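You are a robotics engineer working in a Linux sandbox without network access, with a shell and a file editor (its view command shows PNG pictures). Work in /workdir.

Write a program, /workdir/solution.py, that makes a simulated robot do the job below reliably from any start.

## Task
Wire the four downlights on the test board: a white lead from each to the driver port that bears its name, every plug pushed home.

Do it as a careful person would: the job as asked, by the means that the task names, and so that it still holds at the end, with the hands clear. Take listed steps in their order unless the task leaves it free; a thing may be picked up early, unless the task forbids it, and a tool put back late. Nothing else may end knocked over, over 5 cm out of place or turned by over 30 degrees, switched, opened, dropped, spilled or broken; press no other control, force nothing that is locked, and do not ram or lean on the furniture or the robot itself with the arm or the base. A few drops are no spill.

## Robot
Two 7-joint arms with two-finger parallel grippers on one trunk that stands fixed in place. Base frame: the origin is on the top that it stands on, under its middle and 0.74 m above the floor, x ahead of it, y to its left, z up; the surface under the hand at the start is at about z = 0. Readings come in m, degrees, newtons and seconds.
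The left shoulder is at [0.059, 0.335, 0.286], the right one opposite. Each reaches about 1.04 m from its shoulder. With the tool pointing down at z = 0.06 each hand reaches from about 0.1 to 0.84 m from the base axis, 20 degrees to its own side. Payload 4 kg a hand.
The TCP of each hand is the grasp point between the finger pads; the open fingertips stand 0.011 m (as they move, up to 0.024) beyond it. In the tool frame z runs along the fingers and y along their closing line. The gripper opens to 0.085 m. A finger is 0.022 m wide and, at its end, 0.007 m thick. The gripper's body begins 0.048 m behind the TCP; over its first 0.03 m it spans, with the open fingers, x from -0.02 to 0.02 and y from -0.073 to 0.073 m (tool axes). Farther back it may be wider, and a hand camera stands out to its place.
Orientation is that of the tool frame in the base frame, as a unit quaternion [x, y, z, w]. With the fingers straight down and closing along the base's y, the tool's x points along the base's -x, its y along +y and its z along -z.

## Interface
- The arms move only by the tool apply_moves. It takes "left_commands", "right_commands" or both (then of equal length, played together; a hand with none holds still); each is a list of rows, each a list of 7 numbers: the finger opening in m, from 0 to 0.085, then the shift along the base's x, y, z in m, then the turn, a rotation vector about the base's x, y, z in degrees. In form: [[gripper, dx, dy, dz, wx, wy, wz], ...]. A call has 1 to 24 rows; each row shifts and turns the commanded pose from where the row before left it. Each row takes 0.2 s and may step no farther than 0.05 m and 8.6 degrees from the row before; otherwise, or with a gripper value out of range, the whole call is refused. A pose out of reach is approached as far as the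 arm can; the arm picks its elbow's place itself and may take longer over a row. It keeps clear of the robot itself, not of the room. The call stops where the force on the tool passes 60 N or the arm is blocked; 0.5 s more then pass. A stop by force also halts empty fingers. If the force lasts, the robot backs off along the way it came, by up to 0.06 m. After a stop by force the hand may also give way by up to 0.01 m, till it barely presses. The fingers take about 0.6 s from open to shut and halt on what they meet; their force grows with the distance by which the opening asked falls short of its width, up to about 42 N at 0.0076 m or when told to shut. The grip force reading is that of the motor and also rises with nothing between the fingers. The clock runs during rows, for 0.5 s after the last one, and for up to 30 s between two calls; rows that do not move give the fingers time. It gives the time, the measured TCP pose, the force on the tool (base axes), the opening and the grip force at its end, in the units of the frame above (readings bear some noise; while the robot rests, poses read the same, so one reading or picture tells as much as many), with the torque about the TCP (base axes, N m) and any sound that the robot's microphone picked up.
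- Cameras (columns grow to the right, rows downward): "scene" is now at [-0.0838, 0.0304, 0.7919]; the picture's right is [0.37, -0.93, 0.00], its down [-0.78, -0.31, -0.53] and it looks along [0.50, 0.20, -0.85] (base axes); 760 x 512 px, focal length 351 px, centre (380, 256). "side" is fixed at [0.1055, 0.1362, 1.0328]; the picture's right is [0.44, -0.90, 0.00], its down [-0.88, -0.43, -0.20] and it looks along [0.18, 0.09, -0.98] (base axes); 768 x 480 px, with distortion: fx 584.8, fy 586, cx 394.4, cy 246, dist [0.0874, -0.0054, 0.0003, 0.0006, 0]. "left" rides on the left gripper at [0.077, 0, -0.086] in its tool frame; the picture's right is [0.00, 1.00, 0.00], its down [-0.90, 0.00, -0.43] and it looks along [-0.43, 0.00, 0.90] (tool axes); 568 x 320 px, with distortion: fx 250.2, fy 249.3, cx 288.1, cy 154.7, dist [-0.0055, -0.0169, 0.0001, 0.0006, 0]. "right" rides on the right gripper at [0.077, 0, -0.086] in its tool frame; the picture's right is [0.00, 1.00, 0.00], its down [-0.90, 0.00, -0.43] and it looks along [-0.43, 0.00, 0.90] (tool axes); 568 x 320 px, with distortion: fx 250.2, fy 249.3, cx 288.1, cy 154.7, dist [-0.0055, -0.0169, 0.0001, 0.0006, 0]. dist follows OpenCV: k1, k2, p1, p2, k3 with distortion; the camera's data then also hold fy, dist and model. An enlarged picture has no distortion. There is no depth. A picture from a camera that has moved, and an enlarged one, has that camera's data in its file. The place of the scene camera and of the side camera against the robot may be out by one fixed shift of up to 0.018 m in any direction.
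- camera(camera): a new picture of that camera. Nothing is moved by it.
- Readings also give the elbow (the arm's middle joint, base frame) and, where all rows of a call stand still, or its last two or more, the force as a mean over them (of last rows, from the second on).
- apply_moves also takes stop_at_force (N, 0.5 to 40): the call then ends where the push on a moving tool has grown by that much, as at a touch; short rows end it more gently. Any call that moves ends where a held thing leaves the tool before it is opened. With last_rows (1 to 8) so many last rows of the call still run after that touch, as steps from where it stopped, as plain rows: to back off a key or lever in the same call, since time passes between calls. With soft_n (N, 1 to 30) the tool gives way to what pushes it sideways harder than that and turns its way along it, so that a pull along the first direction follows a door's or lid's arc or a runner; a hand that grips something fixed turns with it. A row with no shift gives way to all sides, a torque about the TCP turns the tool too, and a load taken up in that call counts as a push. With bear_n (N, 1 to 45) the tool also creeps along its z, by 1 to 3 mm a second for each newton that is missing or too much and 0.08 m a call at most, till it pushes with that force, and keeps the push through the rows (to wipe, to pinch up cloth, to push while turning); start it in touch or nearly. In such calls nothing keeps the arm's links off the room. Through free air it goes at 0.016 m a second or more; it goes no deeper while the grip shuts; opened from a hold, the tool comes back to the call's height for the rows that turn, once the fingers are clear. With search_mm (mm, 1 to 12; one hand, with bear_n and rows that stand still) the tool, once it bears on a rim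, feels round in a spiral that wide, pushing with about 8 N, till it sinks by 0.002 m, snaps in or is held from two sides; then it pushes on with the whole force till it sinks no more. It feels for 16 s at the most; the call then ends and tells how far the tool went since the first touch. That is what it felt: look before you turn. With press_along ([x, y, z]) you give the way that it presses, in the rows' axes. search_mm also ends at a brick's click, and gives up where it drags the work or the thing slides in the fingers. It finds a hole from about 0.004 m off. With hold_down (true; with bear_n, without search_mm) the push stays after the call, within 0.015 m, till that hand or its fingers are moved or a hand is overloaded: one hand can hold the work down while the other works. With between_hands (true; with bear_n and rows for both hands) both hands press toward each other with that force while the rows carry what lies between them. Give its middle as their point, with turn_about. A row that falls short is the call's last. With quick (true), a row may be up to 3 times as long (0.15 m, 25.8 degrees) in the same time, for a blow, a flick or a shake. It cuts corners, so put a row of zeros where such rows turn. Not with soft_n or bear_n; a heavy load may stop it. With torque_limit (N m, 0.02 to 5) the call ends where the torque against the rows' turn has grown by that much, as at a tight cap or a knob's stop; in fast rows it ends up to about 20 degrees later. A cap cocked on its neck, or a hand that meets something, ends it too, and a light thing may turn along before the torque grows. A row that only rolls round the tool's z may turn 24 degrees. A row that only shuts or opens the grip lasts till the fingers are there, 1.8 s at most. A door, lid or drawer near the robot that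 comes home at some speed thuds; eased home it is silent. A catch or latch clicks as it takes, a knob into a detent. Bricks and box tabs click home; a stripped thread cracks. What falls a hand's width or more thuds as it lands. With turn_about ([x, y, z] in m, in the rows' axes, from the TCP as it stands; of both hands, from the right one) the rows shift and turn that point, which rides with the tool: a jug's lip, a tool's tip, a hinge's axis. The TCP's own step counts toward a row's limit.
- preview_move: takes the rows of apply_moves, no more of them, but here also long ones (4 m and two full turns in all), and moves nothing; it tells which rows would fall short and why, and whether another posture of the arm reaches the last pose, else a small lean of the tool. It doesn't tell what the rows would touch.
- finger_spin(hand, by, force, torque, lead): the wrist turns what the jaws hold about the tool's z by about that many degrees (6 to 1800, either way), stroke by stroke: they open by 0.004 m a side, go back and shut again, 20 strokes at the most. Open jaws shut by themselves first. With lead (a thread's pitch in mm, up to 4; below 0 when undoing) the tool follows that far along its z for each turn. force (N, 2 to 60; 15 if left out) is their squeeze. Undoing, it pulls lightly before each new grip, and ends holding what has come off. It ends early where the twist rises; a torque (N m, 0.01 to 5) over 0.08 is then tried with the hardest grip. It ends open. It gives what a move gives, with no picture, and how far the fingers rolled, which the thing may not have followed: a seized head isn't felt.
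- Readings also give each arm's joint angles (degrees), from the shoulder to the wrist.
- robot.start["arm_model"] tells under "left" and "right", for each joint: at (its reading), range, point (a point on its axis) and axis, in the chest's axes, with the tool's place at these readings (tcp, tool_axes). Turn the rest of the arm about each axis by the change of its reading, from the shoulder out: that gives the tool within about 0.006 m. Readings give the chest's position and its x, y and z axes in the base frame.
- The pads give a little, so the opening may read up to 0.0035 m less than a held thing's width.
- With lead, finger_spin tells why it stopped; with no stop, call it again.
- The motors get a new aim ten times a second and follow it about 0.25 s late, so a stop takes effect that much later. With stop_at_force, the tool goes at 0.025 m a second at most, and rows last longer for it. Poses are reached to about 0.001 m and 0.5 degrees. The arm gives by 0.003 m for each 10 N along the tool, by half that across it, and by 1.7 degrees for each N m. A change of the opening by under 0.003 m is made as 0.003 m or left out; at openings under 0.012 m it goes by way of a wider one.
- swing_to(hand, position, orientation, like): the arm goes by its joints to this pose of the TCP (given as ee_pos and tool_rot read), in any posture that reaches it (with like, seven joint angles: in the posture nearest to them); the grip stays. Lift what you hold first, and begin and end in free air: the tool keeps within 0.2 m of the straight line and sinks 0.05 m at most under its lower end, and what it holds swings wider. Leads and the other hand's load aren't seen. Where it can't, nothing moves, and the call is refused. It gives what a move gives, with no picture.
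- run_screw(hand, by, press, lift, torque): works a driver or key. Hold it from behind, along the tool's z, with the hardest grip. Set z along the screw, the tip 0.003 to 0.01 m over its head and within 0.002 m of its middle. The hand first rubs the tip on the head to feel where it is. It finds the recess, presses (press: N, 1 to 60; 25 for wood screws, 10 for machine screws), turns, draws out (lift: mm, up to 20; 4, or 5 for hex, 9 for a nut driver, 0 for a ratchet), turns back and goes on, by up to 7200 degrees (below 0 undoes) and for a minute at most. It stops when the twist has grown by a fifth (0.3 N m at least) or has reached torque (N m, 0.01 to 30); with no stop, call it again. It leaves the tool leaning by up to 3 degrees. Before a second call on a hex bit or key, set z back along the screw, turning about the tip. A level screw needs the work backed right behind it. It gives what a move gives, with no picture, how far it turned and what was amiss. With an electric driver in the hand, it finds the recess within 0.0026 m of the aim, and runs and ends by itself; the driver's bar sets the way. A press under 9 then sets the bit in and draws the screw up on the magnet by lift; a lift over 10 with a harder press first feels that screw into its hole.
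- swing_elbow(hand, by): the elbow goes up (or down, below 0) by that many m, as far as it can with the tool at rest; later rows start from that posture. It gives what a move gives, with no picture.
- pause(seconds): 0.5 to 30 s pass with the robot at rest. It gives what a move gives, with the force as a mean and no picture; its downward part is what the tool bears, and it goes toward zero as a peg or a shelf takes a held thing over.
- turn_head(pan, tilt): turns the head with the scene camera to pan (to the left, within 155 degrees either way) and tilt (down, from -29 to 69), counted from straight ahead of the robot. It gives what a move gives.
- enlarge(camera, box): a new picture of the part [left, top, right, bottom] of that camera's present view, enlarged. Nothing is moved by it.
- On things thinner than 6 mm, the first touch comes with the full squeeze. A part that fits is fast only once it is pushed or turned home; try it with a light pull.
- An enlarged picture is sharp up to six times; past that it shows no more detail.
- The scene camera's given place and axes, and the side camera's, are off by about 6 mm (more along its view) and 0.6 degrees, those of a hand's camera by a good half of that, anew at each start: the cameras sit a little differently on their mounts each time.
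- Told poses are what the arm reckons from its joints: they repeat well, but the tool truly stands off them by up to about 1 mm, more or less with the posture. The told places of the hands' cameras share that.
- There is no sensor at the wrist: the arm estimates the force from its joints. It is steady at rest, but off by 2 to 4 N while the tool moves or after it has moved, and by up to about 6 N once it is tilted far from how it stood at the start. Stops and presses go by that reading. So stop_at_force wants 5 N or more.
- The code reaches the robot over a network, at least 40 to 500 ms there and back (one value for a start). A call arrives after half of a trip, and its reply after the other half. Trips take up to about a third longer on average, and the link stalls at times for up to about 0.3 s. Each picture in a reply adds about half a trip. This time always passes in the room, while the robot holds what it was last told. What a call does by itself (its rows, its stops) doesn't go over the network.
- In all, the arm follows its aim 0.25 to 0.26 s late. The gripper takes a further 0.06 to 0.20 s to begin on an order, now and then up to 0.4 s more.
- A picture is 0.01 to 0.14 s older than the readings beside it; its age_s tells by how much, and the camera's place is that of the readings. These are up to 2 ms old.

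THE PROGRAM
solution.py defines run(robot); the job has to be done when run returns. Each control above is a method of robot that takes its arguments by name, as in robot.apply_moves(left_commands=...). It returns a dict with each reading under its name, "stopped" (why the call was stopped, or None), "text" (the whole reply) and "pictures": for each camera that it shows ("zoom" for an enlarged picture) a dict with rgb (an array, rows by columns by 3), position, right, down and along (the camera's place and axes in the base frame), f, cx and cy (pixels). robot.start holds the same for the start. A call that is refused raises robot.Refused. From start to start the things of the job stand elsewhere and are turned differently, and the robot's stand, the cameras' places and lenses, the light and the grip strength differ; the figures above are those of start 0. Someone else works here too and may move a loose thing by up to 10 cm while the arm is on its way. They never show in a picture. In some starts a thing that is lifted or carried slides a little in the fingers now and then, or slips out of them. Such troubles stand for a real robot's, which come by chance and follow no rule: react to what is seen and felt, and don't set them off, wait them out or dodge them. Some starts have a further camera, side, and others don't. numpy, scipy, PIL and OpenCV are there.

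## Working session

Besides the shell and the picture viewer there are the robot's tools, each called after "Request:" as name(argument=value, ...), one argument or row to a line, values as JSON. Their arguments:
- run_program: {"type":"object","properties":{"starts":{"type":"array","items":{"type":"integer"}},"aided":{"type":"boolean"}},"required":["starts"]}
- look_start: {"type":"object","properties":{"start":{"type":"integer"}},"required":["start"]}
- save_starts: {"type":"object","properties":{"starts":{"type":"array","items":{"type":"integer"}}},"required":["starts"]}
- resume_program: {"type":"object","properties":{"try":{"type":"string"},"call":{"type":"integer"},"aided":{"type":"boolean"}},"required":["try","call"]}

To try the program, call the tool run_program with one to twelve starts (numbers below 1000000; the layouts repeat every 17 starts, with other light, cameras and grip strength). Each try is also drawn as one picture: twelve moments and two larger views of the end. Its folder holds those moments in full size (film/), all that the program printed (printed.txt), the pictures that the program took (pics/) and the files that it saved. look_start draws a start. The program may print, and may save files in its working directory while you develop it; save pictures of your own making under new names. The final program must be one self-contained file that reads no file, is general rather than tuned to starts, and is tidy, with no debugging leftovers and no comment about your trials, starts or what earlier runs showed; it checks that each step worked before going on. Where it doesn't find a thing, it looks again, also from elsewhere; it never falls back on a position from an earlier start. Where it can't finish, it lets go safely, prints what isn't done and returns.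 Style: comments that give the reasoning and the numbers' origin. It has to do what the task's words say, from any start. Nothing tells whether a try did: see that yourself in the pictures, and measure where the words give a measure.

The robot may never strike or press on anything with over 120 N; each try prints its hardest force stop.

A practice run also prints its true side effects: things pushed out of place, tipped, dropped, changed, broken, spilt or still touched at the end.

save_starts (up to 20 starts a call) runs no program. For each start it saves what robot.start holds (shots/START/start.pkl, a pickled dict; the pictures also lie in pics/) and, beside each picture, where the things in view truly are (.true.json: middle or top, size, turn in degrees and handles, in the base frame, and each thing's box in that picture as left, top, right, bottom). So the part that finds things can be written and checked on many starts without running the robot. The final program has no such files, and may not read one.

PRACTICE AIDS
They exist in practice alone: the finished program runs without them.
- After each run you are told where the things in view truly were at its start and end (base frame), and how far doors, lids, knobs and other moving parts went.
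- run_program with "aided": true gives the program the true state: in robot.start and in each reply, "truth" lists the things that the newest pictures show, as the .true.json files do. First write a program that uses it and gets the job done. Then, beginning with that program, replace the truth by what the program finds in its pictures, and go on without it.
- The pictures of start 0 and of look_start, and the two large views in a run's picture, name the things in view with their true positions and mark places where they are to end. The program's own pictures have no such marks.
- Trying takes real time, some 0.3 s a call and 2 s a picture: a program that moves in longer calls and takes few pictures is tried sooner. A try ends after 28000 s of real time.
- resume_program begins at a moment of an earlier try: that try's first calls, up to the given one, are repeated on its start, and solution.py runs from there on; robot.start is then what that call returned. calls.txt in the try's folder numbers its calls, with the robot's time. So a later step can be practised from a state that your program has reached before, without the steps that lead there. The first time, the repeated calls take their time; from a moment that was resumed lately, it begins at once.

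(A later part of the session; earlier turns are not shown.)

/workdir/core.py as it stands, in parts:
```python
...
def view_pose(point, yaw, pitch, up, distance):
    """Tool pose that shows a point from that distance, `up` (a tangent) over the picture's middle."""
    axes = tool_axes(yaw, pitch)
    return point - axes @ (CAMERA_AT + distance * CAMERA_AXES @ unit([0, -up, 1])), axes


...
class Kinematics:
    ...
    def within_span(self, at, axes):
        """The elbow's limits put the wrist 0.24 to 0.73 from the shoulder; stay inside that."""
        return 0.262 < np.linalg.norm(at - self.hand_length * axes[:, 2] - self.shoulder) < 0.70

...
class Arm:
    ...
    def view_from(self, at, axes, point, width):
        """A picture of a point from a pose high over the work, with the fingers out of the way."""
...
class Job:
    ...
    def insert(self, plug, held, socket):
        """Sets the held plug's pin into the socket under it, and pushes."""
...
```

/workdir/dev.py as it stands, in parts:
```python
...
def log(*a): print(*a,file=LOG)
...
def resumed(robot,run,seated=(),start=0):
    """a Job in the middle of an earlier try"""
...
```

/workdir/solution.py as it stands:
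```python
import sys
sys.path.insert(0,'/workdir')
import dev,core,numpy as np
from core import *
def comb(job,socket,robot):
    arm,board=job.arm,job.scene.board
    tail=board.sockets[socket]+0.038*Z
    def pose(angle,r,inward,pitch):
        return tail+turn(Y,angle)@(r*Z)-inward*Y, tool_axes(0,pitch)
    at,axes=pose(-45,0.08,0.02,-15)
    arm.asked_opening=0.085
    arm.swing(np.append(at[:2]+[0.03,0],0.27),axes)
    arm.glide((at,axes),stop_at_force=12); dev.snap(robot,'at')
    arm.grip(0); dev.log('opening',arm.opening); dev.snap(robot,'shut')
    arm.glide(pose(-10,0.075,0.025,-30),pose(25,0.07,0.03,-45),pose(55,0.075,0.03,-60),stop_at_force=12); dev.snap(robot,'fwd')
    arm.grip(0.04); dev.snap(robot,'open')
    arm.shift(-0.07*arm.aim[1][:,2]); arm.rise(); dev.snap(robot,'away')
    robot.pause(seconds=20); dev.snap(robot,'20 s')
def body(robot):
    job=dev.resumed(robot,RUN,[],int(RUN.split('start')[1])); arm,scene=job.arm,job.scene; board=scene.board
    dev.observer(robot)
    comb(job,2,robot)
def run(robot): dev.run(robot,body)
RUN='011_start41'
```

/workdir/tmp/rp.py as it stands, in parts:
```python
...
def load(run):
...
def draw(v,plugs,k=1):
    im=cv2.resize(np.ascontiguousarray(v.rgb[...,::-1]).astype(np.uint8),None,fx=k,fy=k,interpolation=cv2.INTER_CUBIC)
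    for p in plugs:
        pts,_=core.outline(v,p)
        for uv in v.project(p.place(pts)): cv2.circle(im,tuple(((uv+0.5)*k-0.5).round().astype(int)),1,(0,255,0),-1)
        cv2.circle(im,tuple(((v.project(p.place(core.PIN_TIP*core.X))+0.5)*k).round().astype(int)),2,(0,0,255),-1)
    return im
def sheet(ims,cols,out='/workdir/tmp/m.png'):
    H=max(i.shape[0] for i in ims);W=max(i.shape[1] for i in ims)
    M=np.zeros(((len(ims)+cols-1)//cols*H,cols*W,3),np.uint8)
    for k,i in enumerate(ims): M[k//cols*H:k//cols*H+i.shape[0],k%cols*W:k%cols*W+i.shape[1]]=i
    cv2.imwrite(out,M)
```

Request:
resume_program(
  try="011_start41",
  call=496,
  aided=true,
)

```text
start 41: the program ran to its end; ended at 887 s after 16 calls; force stops 0; side effects: light lead3 is still touched; picture: runs/015_start41/film.png
truly, at the start (base frame, m): light lead middle [0.425, 0.212, 0.003]; lead plug middle [0.433, -0.044, 0.007], turned 43.0 degrees; lead plug middle [0.417, 0.468, 0.007], turned 78.0 degrees; light lead middle [0.378, 0.151, 0.003]; lead plug middle [0.379, -0.105, 0.007], turned 22.0 degrees; lead plug middle [0.378, 0.407, 0.007], turned 150.0 degrees; light lead middle [0.305, 0.353, 0.003]; lead plug middle [0.328, 0.099, 0.007], turned 61.0 degrees; lead plug middle [0.279, 0.607, 0.007], turned 150.0 degrees; light lead middle [0.302, 0.293, 0.003]; lead plug middle [0.315, 0.038, 0.007], turned 24.0 degrees; lead plug middle [0.3, 0.548, 0.007], turned -122.0 degrees
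truly, at the end (base frame, m): light lead middle [0.169, 0.141, 0.135]; lead plug middle [0.23, -0.03, 0.055], turned 179.0 degrees; lead plug middle [0.213, 0.283, 0.058], turned 1.0 degrees; light lead middle [0.22, 0.377, 0.092]; lead plug middle [0.213, 0.237, 0.059], turned 180.0 degrees; lead plug middle [0.23, 0.55, 0.055], turned 1.0 degrees; light lead middle [0.156, 0.286, 0.137]; lead plug middle [0.213, 0.191, 0.059], turned -179.0 degrees; lead plug middle [0.23, 0.43, 0.055], turned -1.0 degrees; light lead middle [0.144, 0.214, 0.12]; lead plug middle [0.23, 0.09, 0.054], turned -177.0 degrees; lead plug middle [0.213, 0.329, 0.059], turned 1.0 degrees; drain trap middle [0.305, -0.405, 0.029], turned 0.0 degrees
```

View /workdir/runs/015_start41/obs.png

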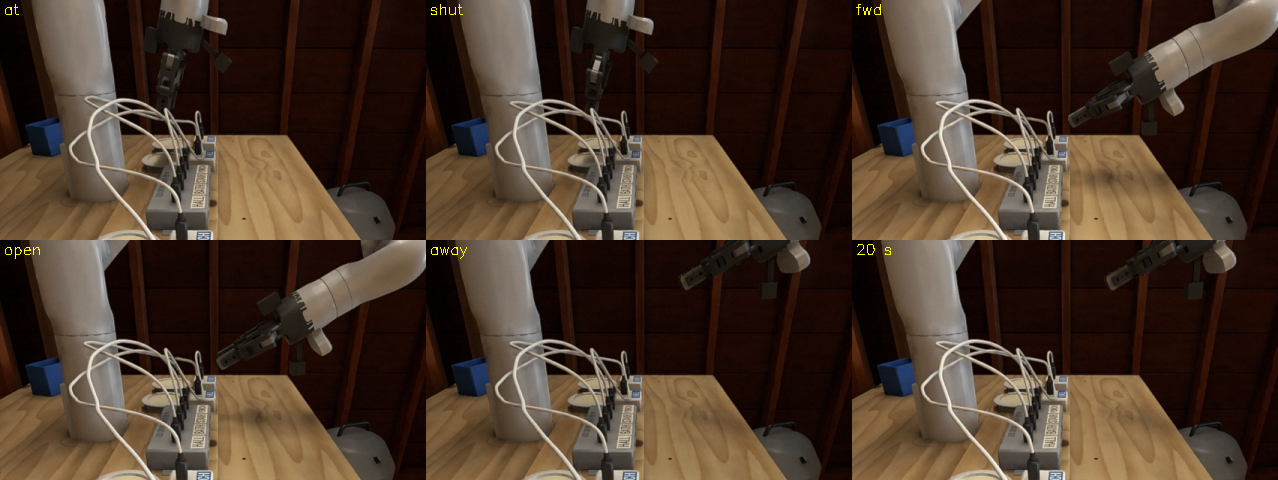

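```bash
cd /workdir; grep -v '^      #' runs/015_start41/log.txt | cut -c1-160
```

```text
  board [0.2134 0.26   0.0002] 0.03445461131645803 {0: 6, 1: 7, 2: 4, 3: 5, 6: 0, 7: 1, 4: 2, 5: 3} [ 0.0007  0.0006  0.0012 -0.0029 -0.0086  0.0008]
opening 0.0
real 77 calls 16
```

```bash
cd /workdir; cat > tmp/exp_views.py <<'E'
import sys
sys.path.insert(0,'/workdir')
import dev,core,numpy as np
from core import *
def body(robot):
    job=dev.resumed(robot,RUN,[],int(RUN.split('start')[1])); arm,scene=job.arm,job.scene; board=scene.board
    p=np.array([0.13,0.33,0.14])
    for yaw,pitch,up,d in ((-60,-35,0.25,0.27),(-25,-25,0.25,0.27),(0,-55,0.25,0.27),(25,-25,0.25,0.27),(60,-35,0.25,0.27),(0,-15,0.3,0.29)):
        at,axes=view_pose(p,yaw,pitch,up,d)
        dev.log(at,arm.kinematics.within_span(at,axes))
        if arm.kinematics.within_span(at,axes): arm.view_from(at,axes,p,0.36)
def run(robot): dev.run(robot,body)
E
(cat tmp/exp_views.py; echo "RUN='011_start41'") > solution.py
```

```text
(no output)
```

Request:
resume_program(
  try="011_start41",
  call=496,
)

```text
start 41: the program ran to its end; ended at 855 s after 13 calls; force stops 0; side effects: light lead3 is still touched; picture: runs/016_start41/film.png
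truly, at the start (base frame, m): light lead middle [0.425, 0.212, 0.003]; lead plug middle [0.433, -0.044, 0.007], turned 43.0 degrees; lead plug middle [0.417, 0.468, 0.007], turned 78.0 degrees; light lead middle [0.378, 0.151, 0.003]; lead plug middle [0.379, -0.105, 0.007], turned 22.0 degrees; lead plug middle [0.378, 0.407, 0.007], turned 150.0 degrees; light lead middle [0.305, 0.353, 0.003]; lead plug middle [0.328, 0.099, 0.007], turned 61.0 degrees; lead plug middle [0.279, 0.607, 0.007], turned 150.0 degrees; light lead middle [0.302, 0.293, 0.003]; lead plug middle [0.315, 0.038, 0.007], turned 24.0 degrees; lead plug middle [0.3, 0.548, 0.007], turned -122.0 degrees
truly, at the end (base frame, m): light lead middle [0.17, 0.141, 0.135]; lead plug middle [0.23, -0.03, 0.055], turned 179.0 degrees; lead plug middle [0.213, 0.283, 0.058], turned 1.0 degrees; light lead middle [0.22, 0.377, 0.092]; lead plug middle [0.213, 0.237, 0.059], turned 180.0 degrees; lead plug middle [0.23, 0.55, 0.055], turned 1.0 degrees; light lead middle [0.156, 0.287, 0.14]; lead plug middle [0.213, 0.191, 0.059], turned -179.0 degrees; lead plug middle [0.23, 0.43, 0.055], turned -1.0 degrees; light lead middle [0.144, 0.214, 0.12]; lead plug middle [0.23, 0.09, 0.054], turned -177.0 degrees; lead plug middle [0.213, 0.329, 0.059], turned 1.0 degrees; drain trap middle [0.305, -0.405, 0.029], turned 0.0 degrees
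```

```bash
cd /workdir/tmp; grep -v '^      #' ../runs/016_start41/log.txt | cut -c1-160; cat > t9.py <<'E'
from rp import *
V,b=load('016_start41')
sheet([cv2.resize(draw(v,[]),(426,240),interpolation=cv2.INTER_AREA) for v in V.values()],3); print([v.rgb.shape for v in V.values()])
E
python t9.py
```

```text
  board [0.2134 0.26   0.0002] 0.03445461131645803 {0: 6, 1: 7, 2: 4, 3: 5, 6: 0, 7: 1, 4: 2, 5: 3} [ 0.0007  0.0006  0.0012 -0.0029 -0.0086  0.0008]
[0.1717 0.2578 0.2997] True
[0.1793 0.307  0.3117] True
[0.2629 0.33   0.2616] True
[0.1793 0.353  0.3117] True
[0.1717 0.4022 0.2997] True
[0.1504 0.33   0.3422] True
real 26 calls 13
[(319, 568, 3), (319, 568, 3), (319, 568, 3), (319, 568, 3), (319, 568, 3), (319, 568, 3)]
```

View /workdir/tmp/m.png

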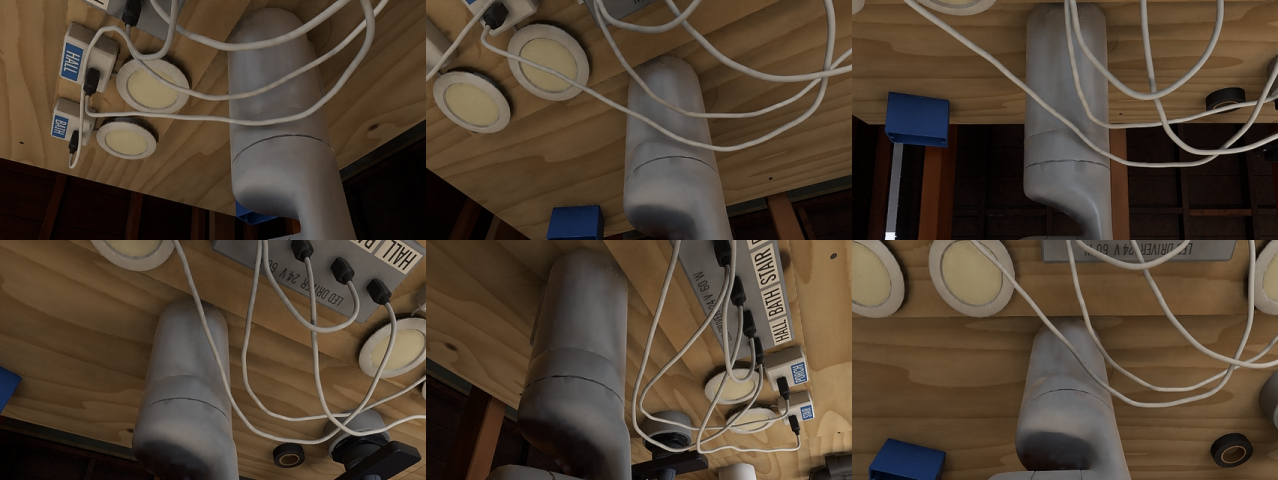

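```bash
cd /workdir; ls; wc -l src/*; cat build.sh; cat src/a_head.py src/b_hand.py src/c_view.py
```

```text
__pycache__
build.sh
core.py
dev.py
lg.py
lg.sh
lib.py
pics
runs
shots
solution.py
src
start0
tmp
   64 src/a_head.py
   44 src/b_hand.py
   80 src/c_view.py
  143 src/d_board.py
  268 src/e_plug.py
  148 src/f_arm.py
   69 src/g_plan.py
  564 src/h_job.py
 1380 total
#!/bin/bash
cd /workdir; cat src/*.py > core.py
"""Wire four downlights to the driver ports that bear their names.

The board stands before the left arm, so that arm does the work and the right one is parked.
  1. The hand camera finds the eight sockets, is calibrated on them, and reads the labels.
  2. One plug of a lead is pulled a few centimetres. The plug that follows is its other end;
     that tells the leads apart even where they cross or lie side by side.
  3. A plug lies flat and a socket faces up. So the plug is taken with the hand leaning 45 degrees
     one way, and pushed in with it leaning 45 degrees the other way. A plug that lies where the
     hand can't lean so is first moved to a clear spot.
  4. Each step is checked in a picture, and done again if it failed.

Lengths are in metres and angles in degrees. Sizes of the board and the plugs were measured in
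enlarged pictures; those of the hand come from the robot's data and from pictures of it.
"""
import itertools

import cv2
import numpy as np
from scipy.ndimage import map_coordinates
from scipy.optimize import least_squares, linear_sum_assignment
from scipy.spatial import cKDTree
from scipy.spatial.transform import Rotation

X, Y, Z = np.eye(3)


class Failed(Exception):
    """A step didn't work; the text says which."""


def unit(v):
    return np.asarray(v, float) / np.linalg.norm(v)


def turn(axis, degrees):
    """Matrix of a turn about a unit axis."""
    k = np.array([[0, -axis[2], axis[1]], [axis[2], 0, -axis[0]], [-axis[1], axis[0], 0]])
    t = np.radians(degrees)
    return np.eye(3) + np.sin(t) * k + (1 - np.cos(t)) * k @ k


def turn_between(first, second):
    """Rotation vector (degrees, base axes) from one orientation to another."""
    return Rotation.from_matrix(second @ first.T).as_rotvec(degrees=True)


def bearing(v):
    """Direction of a vector seen from above: 0 is ahead, 90 is to the left."""
    return np.degrees(np.arctan2(v[1], v[0]))


def wrap(degrees):
    return (degrees + 180) % 360 - 180


def corners(low, high):
    return np.array(list(itertools.product(*zip(low, high))))


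def tool_axes(yaw, pitch):
    """Hand with its camera toward `yaw`; a positive pitch leans the fingers to that side too."""
    return turn(Z, yaw) @ turn(Y, -pitch) @ np.diag([1.0, -1.0, -1.0])


# ---------------------------------------------------------------------------------- the hand

WIDE_OPEN = 0.085
# The hand camera in the tool frame: its place, and its right, down and along axes as columns.
CAMERA_AT = np.array([0.077, 0.0, -0.086])
CAMERA_AXES = np.array([[0, 1, 0], [-0.9026, 0, -0.4306], [-0.4306, 0, 0.9026]]).T


def view_pose(point, yaw, pitch, up, distance):
    """Tool pose that shows a point from that distance, `up` (a tangent) over the picture's middle."""
    axes = tool_axes(yaw, pitch)
    return point - axes @ (CAMERA_AT + distance * CAMERA_AXES @ unit([0, -up, 1])), axes


def fingertip(opening):
    """How far the tips stand beyond the TCP: they swing on links, from 0.024 shut to 0.011 open."""
    return 0.024 - 0.013 * (max(opening - 0.013, 0) / 0.072) ** 2


def finger_boxes(opening):
    """Both fingers as (low, high) corners in the tool frame: pad, its backing, two links."""
    w, tip = opening / 2, fingertip(opening)
    one = [((-0.011, w, tip - 0.038), (0.011, w + 0.007, tip)),
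           ((-0.008, w, tip - 0.045), (0.008, w + 0.014, tip - 0.004)),
           ((-0.014, w, tip - 0.060), (0.014, w + 0.028, tip - 0.040)),
           ((-0.020, w, tip - 0.075), (0.020, min(w + 0.045, 0.075), tip - 0.055))]
    other = [((lo[0], -hi[1], lo[2]), (hi[0], -lo[1], hi[2])) for lo, hi in one]
    return np.array(one + other)


BODY_BOXES = np.array([((-0.020, -0.073, -0.085), (0.020, 0.073, -0.048)),   # knuckles
                       ((-0.038, -0.040, -0.140), (0.038, 0.040, -0.075)),   # palm
                       ((-0.060, -0.020, -0.125), (-0.035, 0.020, -0.085)),  # box on its back
                       ((0.060, -0.020, -0.120), (0.105, 0.020, -0.080)),    # camera
                       ((-0.046, -0.046, -0.300), (0.075, 0.046, -0.140))])  # wrist


def box_distance(points, boxes):
    """Distance of each point from the nearest of the boxes; negative inside one."""
    middle, half = boxes.mean(1), (boxes[:, 1] - boxes[:, 0]) / 2
    d = np.abs(points[:, None] - middle) - half
    return (np.linalg.norm(np.maximum(d, 0), axis=2) + np.minimum(d.max(2), 0)).min(1)


# ---------------------------------------------------------------------------------- pictures

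class View:
    """An enlarged (so undistorted) picture of the hand camera, with the pose it was taken from."""

    def __init__(self, picture, opening, mount_error):
        self.rgb = np.asarray(picture["rgb"], np.float32)
        self.size = np.array(self.rgb.shape[1::-1])
        self.f, self.centre = picture["f"], np.array([picture["cx"], picture["cy"]])
        self.told_at = np.array(picture["position"])
        self.told_axes = np.array([picture[k] for k in ("right", "down", "along")]).T
        self.tool_axes = self.told_axes @ CAMERA_AXES.T
        self.tool_at = self.told_at - self.tool_axes @ CAMERA_AT
        self.opening = opening
        self.correct(mount_error)

    def correct(self, mount_error):
        """Applies the camera's shift and turn on its mount (camera axes; metres, radians)."""
        self.at = self.told_at + self.told_axes @ mount_error[:3]
        self.axes = self.told_axes @ Rotation.from_rotvec(mount_error[3:]).as_matrix()

    def project(self, points):
        v = (points - self.at) @ self.axes
        return self.centre + self.f * v[..., :2] / np.maximum(v[..., 2:], 1e-3)

    def ray(self, pixel):
        return unit(self.axes @ np.append((pixel - self.centre) / self.f, 1))

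    def scale(self, point):
        """Pixels per metre at that point."""
        return self.f / max((point - self.at) @ self.axes[:, 2], 1e-3)

    def clear(self, margin):
        """Mask of the pixels that the fingers, grown by `margin`, don't cover."""
        mask = np.ones(self.rgb.shape[:2], np.uint8)
        for low, high in finger_boxes(self.opening):
            box = self.tool_at + corners(low - margin, high + margin) @ self.tool_axes.T
            cv2.fillConvexPoly(mask, cv2.convexHull(self.project(box).astype(np.int32)), 0)
        return mask

    def sample(self, points, margin=0.004):
        """Colours at a grid of points, and which of the points are in sight."""
        uv = self.project(points).astype(np.float32)
        seen = cv2.remap(self.clear(margin), uv, None, cv2.INTER_NEAREST)
        rgb = cv2.remap(self.rgb, uv, None, cv2.INTER_LINEAR, borderMode=cv2.BORDER_REPLICATE)
        return rgb, seen > 0

    def shows(self, point, border):
        """Whether the point and all within `border` of it lie in the picture."""
        uv, r = self.project(point), border * self.scale(point)
        return bool((uv > r).all() and (uv < self.size - r).all())


def grid(middle, size, step, axes=np.eye(3)):
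    """Points of a rectangle in the plane of the first two axes; rows run along the first."""
    u, v = (np.arange(-s / 2, s / 2 + step / 2, step) for s in size)
    return middle + u[:, None, None] * axes[:, 0] + v[None, :, None] * axes[:, 1]


def at_cell(points, row, column):
    """The point of a grid at a fractional row and column."""
    return (points[0, 0] + row * (points[1, 0] - points[0, 0])
            + column * (points[0, 1] - points[0, 0]))


def disc(pixels):
    size = int(pixels) // 2 * 2 + 1
    return cv2.getStructuringElement(cv2.MORPH_ELLIPSE, (size, size))


def blobs(mask):
    """Yields each patch of a mask: its pixels, its middle, and its long and short half axes."""
    count, labels, stats, _ = cv2.connectedComponentsWithStats(mask.astype(np.uint8))
    for k in range(1, count):
        left, top, width, height, area = stats[k]
        if area >= 20:
            pixels = np.argwhere(labels[top:top + height, left:left + width] == k) + (top, left)
            yield pixels, pixels.mean(0), 2 * np.sqrt(np.linalg.eigvalsh(np.cov(pixels.T))[::-1] + 1e-6)
```

```bash
cd /workdir; cat src/d_board.py src/e_plug.py
```

```text
# ---------------------------------------------------------------------------------- the board

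# Board frame: on the table under the middle of the driver's row of ports, y along the board,
# x toward the edge with the labels. Four lights' sockets, then the driver's four ports.
SOCKETS = np.array([(0.017, y, 0.0405) for y in (-0.29, -0.17, 0.17, 0.29)]
                   + [(0.0, y, 0.0443) for y in (-0.069, -0.023, 0.023, 0.069)])
LIGHTS, PORTS = range(4), range(4, 8)
# What stands on the table there, as boxes: the plank, the driver, the junction boxes, the lamps.
BOARD_BOXES = np.array(
    [((-0.095, -0.345, 0), (0.052, 0.345, 0.012)), ((-0.040, -0.094, 0), (0.043, 0.094, 0.044))]
    + [((-0.001, y - 0.030, 0), (0.052, y + 0.030, 0.040)) for y in SOCKETS[:4, 1]]
    + [((-0.092, y - 0.043, 0), (-0.006, y + 0.043, 0.036)) for y in SOCKETS[:4, 1]])


def find_holes(view):
    """Round dark spots of a socket's size (7 mm) at the sockets' height.

    A socket mirrors the hand when seen from straight above, so the views for this are slanted.
    """
    step = 0.0004
    ahead = view.ray(view.size / 2)
    middle = view.at + ahead * (SOCKETS[:, 2].mean() - view.at[2]) / ahead[2]
    points = grid(middle, (0.4, 0.5), step)
    rgb, seen = view.sample(points)
    grey = cv2.GaussianBlur(rgb.mean(2), (0, 0), 1)
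    around = cv2.medianBlur(grey.astype(np.uint8), 41)
    holes = []
    for pixels, cell, (long, short) in blobs((grey < 0.62 * around) & seen):
        solid = len(pixels) > 0.93 * np.pi * long * short
        if solid and short > 0.83 * long and 0.0052 < (long + short) * step < 0.009:
            holes.append(at_cell(points, *cell))
    return holes


class Board:
    def __init__(self, x, y, z, yaw):
        self.at, self.yaw, self.axes = np.array([x, y, z]), yaw, turn(Z, yaw)
        self.sockets = self.place(SOCKETS)

    def place(self, points):
        return self.at + np.asarray(points) @ self.axes.T

    def local(self, points):
        return (points - self.at) @ self.axes

    def height(self, point, border=0.0):
        """Height of whatever of the board, or else the table, lies under that point."""
        p = self.local(point)[:2]
        under = ((p > BOARD_BOXES[:, 0, :2] - border) & (p < BOARD_BOXES[:, 1, :2] + border)).all(1)
        return BOARD_BOXES[under, 1, 2].max(initial=0.0)

    def surface(self):
        """Points 4 mm apart on the tops of the board's parts."""
        tops = [grid(np.append((low + high)[:2] / 2, high[2]), (high - low)[:2], 0.004)
                for low, high in BOARD_BOXES]
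        return self.place(np.vstack([top.reshape(-1, 3) for top in tops]))


def match_board(holes):
    """The board pose that puts most sockets on seen holes, or None if fewer than six fit.

    Each pair of holes is tried as each pair of sockets that lie as far apart.
    """
    holes = np.array(holes).reshape(-1, 3)[:, :2]
    best, best_misfit = None, np.inf
    pairs = [(i, j) for i, j in itertools.permutations(range(8), 2)
             if abs(SOCKETS[i, 1] - SOCKETS[j, 1]) > 0.1]
    for (a, b), (i, j) in itertools.product(itertools.combinations(holes, 2), pairs):
        span = SOCKETS[j, :2] - SOCKETS[i, :2]
        if abs(np.linalg.norm(b - a) - np.linalg.norm(span)) < 0.006:
            yaw = wrap(bearing(b - a) - bearing(span))
            board = Board(*(a - (turn(Z, yaw) @ SOCKETS[i])[:2]), 0.0, yaw)
            off = np.linalg.norm(board.sockets[:, None, :2] - holes, axis=2).min(1)
            misfit = np.minimum(off, 0.008).sum()
            if (off < 0.008).sum() >= 6 and misfit < best_misfit:
                best, best_misfit = board, misfit
    return best


def calibrate(views, rough):
    """Fits the board's pose and the camera's error on its mount to the holes in all views."""
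    sightings = []
    for view in views:
        for hole in find_holes(view):
            off = np.linalg.norm(rough.sockets[:, :2] - hole[:2], axis=1)
            if off.min() < 0.014:
                sightings.append((view, off.argmin(), view.project(hole)))

    def misfit(x):
        sockets = Board(*x[6:]).sockets
        for view in views:
            view.correct(x[:6])
        errors = [(view.project(sockets[k]) - uv) / view.scale(sockets[k]) / 0.0003
                  for view, k, uv in sightings]
        # Expected sizes: 4 mm and 0.35 degrees on the mount, and the table at z = 0.
        return np.concatenate(errors + [x[:3] / 0.004, x[3:6] / 0.006, [x[8] / 0.0004]])

    fit = least_squares(misfit, np.r_[np.zeros(6), rough.at, rough.yaw], loss="soft_l1",
                        x_scale=[0.001] * 9 + [0.1])
    if len(sightings) < 14 or np.median(np.abs(misfit(fit.x))) > 2:
        raise Failed("the sockets don't agree between the pictures")
    return Board(*fit.x[6:]), fit.x[:6]


def lettering(views, board, socket):
    """The name beside a socket, seen square-on at 0.25 mm a pixel, as bright letters on dark."""
    offset, size = (0.0245, (0.0155, 0.045)) if socket in LIGHTS else (0.030, (0.018, 0.041))
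    middle = board.sockets[socket] + offset * board.axes[:, 0]
    points = grid(middle, size, 0.00025, board.axes)
    patches = []
    for view in views:
        rgb, seen = view.sample(points)
        if seen.all():
            # Lights have white on blue, which differ most in red; ports have black on white.
            ink = np.log(rgb[..., 0] + 10) * (1 if socket in LIGHTS else -1)
            patches.append((view.scale(middle) ** 2, (ink - ink.mean()) / ink.std()))
    if not patches:
        raise Failed("a label is not in sight")
    return (sum(w * patch for w, patch in patches) / sum(w for w, _ in patches)).astype(np.float32)


def likeness(light, port):
    """Best correlation of two letterings; a long name is set smaller to fit a port's label."""
    rows, columns = (np.flatnonzero((light > 0.5).mean(axis) > 0.08) for axis in (1, 0))
    if len(rows) < 10 or len(columns) < 10:
        return 0.0
    word = light[rows[0]:rows[-1] + 1, columns[0]:columns[-1] + 1]
    field = np.pad(port, 30, constant_values=np.percentile(port, 30))
    return max(cv2.matchTemplate(field, cv2.resize(word, None, fx=s, fy=s),
                                 cv2.TM_CCOEFF_NORMED).max() for s in np.arange(0.8, 1.25, 0.015))


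def match_names(views, board):
    """For each light, the port with the same lettering."""
    words = [lettering(views, board, socket) for socket in range(8)]
    score = {(a, b): likeness(words[a], words[b]) for a in LIGHTS for b in PORTS}
    ranked = sorted((sum(score[pair] for pair in zip(LIGHTS, order)), order)
                    for order in itertools.permutations(PORTS))
    if ranked[-1][0] - ranked[-2][0] < 0.15:
        raise Failed("the labels can't be told apart")
    return dict(zip(LIGHTS, ranked[-1][1]))


# ---------------------------------------------------------------------------------- the plugs

# Plug frame: the middle of the square body, x toward the pin.
HALF_WIDTH, HALF_LENGTH = 0.0065, 0.014
PIN_TIP, TAIL = 0.024, -0.024   # ends of the pin and of the strain relief
CHAMFER = 0.002
LEAD_LENGTH = 0.512             # between the two plugs' middles, laid straight


def rod(x0, r0, x1, r1):
    return np.array([(x, r * np.cos(t), r * np.sin(t))
                     for x, r in ((x0, r0), (x1, r1)) for t in np.arange(12) * np.pi / 6])


def chamfered_body():
    half = np.array([HALF_LENGTH, HALF_WIDTH, HALF_WIDTH])
    return np.vstack([corners(-h, h) for h in half - CHAMFER * (1 - np.eye(3))])


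BODY, RELIEF = chamfered_body(), rod(-HALF_LENGTH, 0.004, TAIL, 0.003)
PIN, STUB = rod(HALF_LENGTH, 0.003, PIN_TIP, 0.003), rod(TAIL, 0.003, TAIL - 0.01, 0.003)


class Plug:
    def __init__(self, at, axes):
        self.at, self.axes = np.asarray(at, float), axes
        self.lead = None               # number of its lead, once that is known
        self.cords = np.zeros((0, 3))  # points on the other cords about it
        self.trouble = 0               # how often work on it has come to nothing

    @classmethod
    def lying(cls, at, heading):
        return cls(at, turn(Z, heading))

    @property
    def pin(self):
        return self.axes[:, 0]

    def place(self, points):
        return self.at + points @ self.axes.T

    def moved(self, change):
        """Shifted and turned in its own axes (metres, radians)."""
        return Plug(self.place(change[:3]), self.axes @ Rotation.from_rotvec(change[3:]).as_matrix())

    def update(self, seen):
        self.at, self.axes, self.cords = seen.at, seen.axes, seen.cords

    def cloud(self):
        """Points on its surface, to keep the hand off it."""
        sides = (-HALF_WIDTH, HALF_WIDTH)
        edges = itertools.product(np.linspace(-HALF_LENGTH, HALF_LENGTH, 5), sides, sides)
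        return self.place(np.array([*edges, (PIN_TIP, 0, 0), (TAIL, 0, 0)]))


def apart(plug, other):
    return np.linalg.norm(plug.at - other.at)


def outline(view, plug):
    """Points (plug frame) on the outline of the black parts, and its outward normals there.

    The pin mirrors its surroundings and the cord is white, so neither gives an edge to rely on.
    """
    pixels = [view.project(plug.place(part)).astype(np.float32) for part in (BODY, RELIEF, PIN, STUB)]
    hulls = [cv2.convexHull(p) for p in pixels]
    spacing = 0.001 * view.scale(plug.at)
    points, normals = [], []
    for k, part in enumerate((BODY, RELIEF)):
        ring = cv2.convexHull(pixels[k], returnPoints=False)[:, 0]
        for i, j in zip(ring, np.roll(ring, -1)):
            a, b = pixels[k][i], pixels[k][j]
            count = int(np.linalg.norm(b - a) / spacing + 0.3)
            for t in (np.arange(count) + 0.5) / max(count, 1):
                uv = tuple(map(float, a + t * (b - a)))
                if all(cv2.pointPolygonTest(hull, uv, True) < -0.5 * spacing
                       for other, hull in enumerate(hulls) if other != k):
                    normal = unit([b[1] - a[1], a[0] - b[0]])
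                    points.append(part[i] + t * (part[j] - part[i]))
                    normals.append(normal * np.sign(normal @ (a - pixels[k].mean(0))))
    return np.array(points).reshape(-1, 3), np.array(normals).reshape(-1, 2)


def edges_near(view, plug, reach, free):
    """Looks across the outline, within `reach`, for the step from black to the background.

    Gives the outline points in sight, their normals, the steps' pixels, and which steps are clear.
    """
    points, normals = outline(view, plug)
    uv, scale = view.project(plug.place(points)), view.scale(plug.at)
    sight = map_coordinates(free, uv.T[::-1], order=0) > 0
    points, normals, uv = points[sight], normals[sight], uv[sight]
    step = max(0.5, 0.00012 * scale)
    across = np.arange(-int(reach * scale / step) - 4, int(reach * scale / step) + 5) * step
    line = uv[:, None] + across[:, None] * normals[:, None]
    red = map_coordinates(view.rgb[..., 0], line.transpose(2, 0, 1)[::-1], order=1, mode="nearest")
    inside = (red[:, :-6] + red[:, 1:-5] + red[:, 2:-4]) / 3
    outside = (red[:, 6:] + red[:, 5:-1] + red[:, 4:-2]) / 3
    # Roots weigh a step in shadow and one in full light about alike.
    rise = np.sqrt(outside) - np.sqrt(inside)
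    across = across[3:-3]
    weighed = rise * (1 - 0.5 * (across / across[-1]) ** 2)
    rows, peak = np.arange(len(uv)), weighed[:, 1:-1].argmax(1) + 1
    before, top, after = (rise[rows, peak + k] for k in (-1, 0, 1))
    fine = np.clip((after - before) / np.maximum(2 * (2 * top - before - after), 1e-6), -1, 1)
    found = uv + (across[peak] + fine * step)[:, None] * normals
    return points, normals, found, top > 0.06 * np.sqrt(outside[rows, peak] + 1)


def fit_plug(views, guess, doubt, margin=0.003):
    """Moves a guessed plug until its outline lies on the edges in all views.

    `doubt` is how far the guess may be out along and about its own axes (metres, radians).
    Gives the plug and the share of the outline in sight that has an edge on it.
    """
    change, share = np.zeros(6), 0.0
    masks = [view.clear(margin) for view in views]
    for reach in (0.005, 0.004, 0.003, 0.002, 0.0015, 0.001):
        plug = guess.moved(change)
        edges = [edges_near(view, plug, reach, free) for view, free in zip(views, masks)]
        clear = np.concatenate([edge[3] for edge in edges])
        if clear.sum() < 10:
            return plug, 0.0

        def gaps(x):
            moved = guess.moved(x)
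            return np.concatenate([((view.project(moved.place(points)) - found) * normals).sum(1)
                                   / view.scale(plug.at)
                                   for view, (points, normals, found, _) in zip(views, edges)])

        for _ in range(3):
            gap = gaps(change)
            slope = np.stack([(gaps(change + 1e-5 * e) - gap) / 1e-5 for e in np.eye(6)], 1)
            # Edges are good to about 0.5 mm; those far off the outline belong to something else.
            weight = clear / (1 + (gap / (0.3 * reach)) ** 2) / 0.0005 ** 2
            change = change - np.linalg.solve(slope.T * weight @ slope + np.diag(doubt ** -2.0),
                                              slope.T * weight @ gap + change / doubt ** 2)
        share = np.mean(clear & (np.abs(gaps(change)) < 0.0008))
    return guess.moved(change), share


def cord_map(rgb, step):
    """How much each pixel stands out as part of a thin white line. Wood is darkest in blue."""
    blue = cv2.GaussianBlur(np.log(rgb[..., 2] + 8), (0, 0), 0.0005 / step)
    return cv2.morphologyEx(blue, cv2.MORPH_TOPHAT, disc(0.008 / step))


def cord_behind(views, plug):
    """How clearly a cord leaves the plug's tail, over 4 to 14 mm behind it."""
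    step, scores = 0.0005, []
    flat = turn(Z, bearing(plug.pin))
    for view in views:
        rgb, seen = view.sample(grid(plug.at + (TAIL - 0.009) * plug.pin, (0.030, 0.030), step, flat))
        if seen[20:41, 24:37].all():
            scores.append(np.percentile(cord_map(rgb, step)[20:41, 24:37].max(1), 30))
    return np.mean(scores) if scores else 0.0


def black_at(view, points):
    """Which points of a 1 mm grid look black like a plug, in patches at least 9 mm wide."""
    rgb, seen = view.sample(points)
    red, _, blue = cv2.split(cv2.GaussianBlur(rgb, (0, 0), 0.8) + 4)
    # Wood stays brown in shadow and in knots, so brown counts as bright.
    tint = red / blue
    # Taking out what is thin and bright mends a plug with a cord across it; filling in what is
    # dark and under 32 mm wide gives the background.
    level = cv2.morphologyEx(red * tint, cv2.MORPH_OPEN, disc(6))
    around = cv2.morphologyEx(level, cv2.MORPH_CLOSE, disc(32))
    black = (level < 0.56 * around) & (tint > 0.75) & (tint < 1.75) & seen  # labels are bluer
    return cv2.morphologyEx(black.astype(np.uint8), cv2.MORPH_OPEN, disc(9))


def dark_spots(view):
    """Rays to black patches of the size of a plug's body (360 square mm) or of up to three."""
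    ahead = view.ray(view.size / 2)
    points = grid(view.at + ahead * (HALF_WIDTH - view.at[2]) / ahead[2], (0.6, 0.7), 0.001)
    return [unit(at_cell(points, *cell) - view.at)
            for pixels, cell, _ in blobs(black_at(view, points)) if 180 < len(pixels) < 1500]


def guess_plugs(views, board, seated):
    """Places of what may be loose plugs, those on the bare table first.

    A plug is where rays of two views meet, no lower than what lies under it and not far above.
    `seated` are the places of the plugs in sockets.
    """
    spots = [(view.at, ray) for view in views for ray in dark_spots(view)
             if all(np.linalg.norm(np.cross(at - view.at, ray)) > 0.012 for at in seated)]
    meetings = []
    for (a, ray_a), (b, ray_b) in itertools.combinations(spots, 2):
        if np.linalg.norm(a - b) > 0.03:
            (s, t), *_ = np.linalg.lstsq(np.stack([ray_a, -ray_b], 1), b - a, rcond=None)
            p, q = a + s * ray_a, b + t * ray_b
            if np.linalg.norm(p - q) < 0.005 and board.height(p, -0.005) - 0.002 < p[2] < 0.1:
                meetings.append((p + q) / 2)
    guesses = []
    for at in sorted(meetings, key=lambda meeting: abs(meeting[2] - HALF_WIDTH)):
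        guess = np.median([other for other in meetings if np.linalg.norm(other - at) < 0.008], 0)
        if all(np.linalg.norm(guess - other) > 0.008 for other in guesses):
            guesses.append(guess)
    return guesses


def covered(view, points, plugs):
    """Which points of a grid the bodies of those plugs hide."""
    mask = np.zeros(view.rgb.shape[:2], np.uint8)
    for plug in plugs:
        cv2.fillConvexPoly(mask, cv2.convexHull(view.project(plug.place(BODY)).astype(np.int32)), 1)
    return cv2.remap(mask, view.project(points).astype(np.float32), None, cv2.INTER_NEAREST) > 0


def likely_poses(view, near, others):
    """Up to three level poses near a point that lay a body on black which the `others` leave."""
    points = grid(near, (0.11, 0.11), 0.001)
    black = (black_at(view, points) & ~covered(view, points, others)).astype(np.float32)
    within = np.linalg.norm(points - near, axis=2) < 0.03
    patch, rated = grid(np.zeros(3), (0.04, 0.04), 0.001), []
    for heading in range(0, 180, 10):
        # Black round the body counts against it; that draws it to one side where two plugs touch.
        beyond = (np.abs(patch @ turn(Z, heading)) - [HALF_LENGTH, HALF_WIDTH, 1]).max(2)
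        body, rim = beyond < 0, (beyond > 0) & (beyond < 0.005)
        score = cv2.filter2D(black, -1, body / body.sum() - 0.4 * rim / rim.sum()) * within
        cell = np.unravel_index(score.argmax(), score.shape)
        rated.append((score[cell], heading, points[cell]))
    poses = []
    for score, heading, at in sorted(rated, reverse=True):
        pose = Plug.lying(at, heading)
        if score > 0.45 and all(apart(pose, p) > 0.008 or abs(pose.pin @ p.pin) < 0.85 for p in poses):
            poses.append(pose)
    return poses[:3]


def blackness(view, plug):
    """The share of the plug's body that looks black."""
    points = grid(plug.at, (0.08, 0.08), 0.001)
    return black_at(view, points)[covered(view, points, [plug])].mean()


def find_plug(views, near, others):
    """A plug near that point in close views that isn't one of the `others`, or None.

    It may be either way round and may lean on something, so the fit starts from several poses.
    """
    doubt = np.array([0.004, 0.004, 0.004, 0.15, 0.2, 0.25])
    poses = likely_poses(views[1], near, others)
    for pitches in ((0,), (30, -30), (60, -60)):
        fits = [fit_plug(views, Plug(pose.at, pose.axes @ turn(Y, pitch) @ turn(Z, flip)), doubt)
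                for pose in poses for pitch in pitches for flip in (0, 180)]
        for plug, _ in sorted(fits, key=lambda fit: -fit[1] - 0.3 * cord_behind(views, fit[0]))[:1]:
            plug, share = fit_plug(views, plug, doubt)
            if (share > 0.6 and all(apart(plug, other) > 0.011 for other in others)
                    and max(blackness(view, plug) for view in views) > 0.6):
                return plug
    return None


def follow(gone, found):
    """Pairs plugs that have left their places with those found in new ones, where it's clear."""
    if not gone or not found:
        return
    # Most plugs barely move, so one long way is likelier than several short ones: hence the root.
    cost = np.sqrt([[apart(a, b) + 0.02 * np.linalg.norm(a.pin - b.pin) for b in found] for a in gone])
    best = linear_sum_assignment(cost)
    for i, j in zip(*best):
        without = cost.copy()
        without[i, j] = 9
        if without[linear_sum_assignment(without)].sum() > cost[best].sum() + 0.06:
            yield gone[i], found[j]
```

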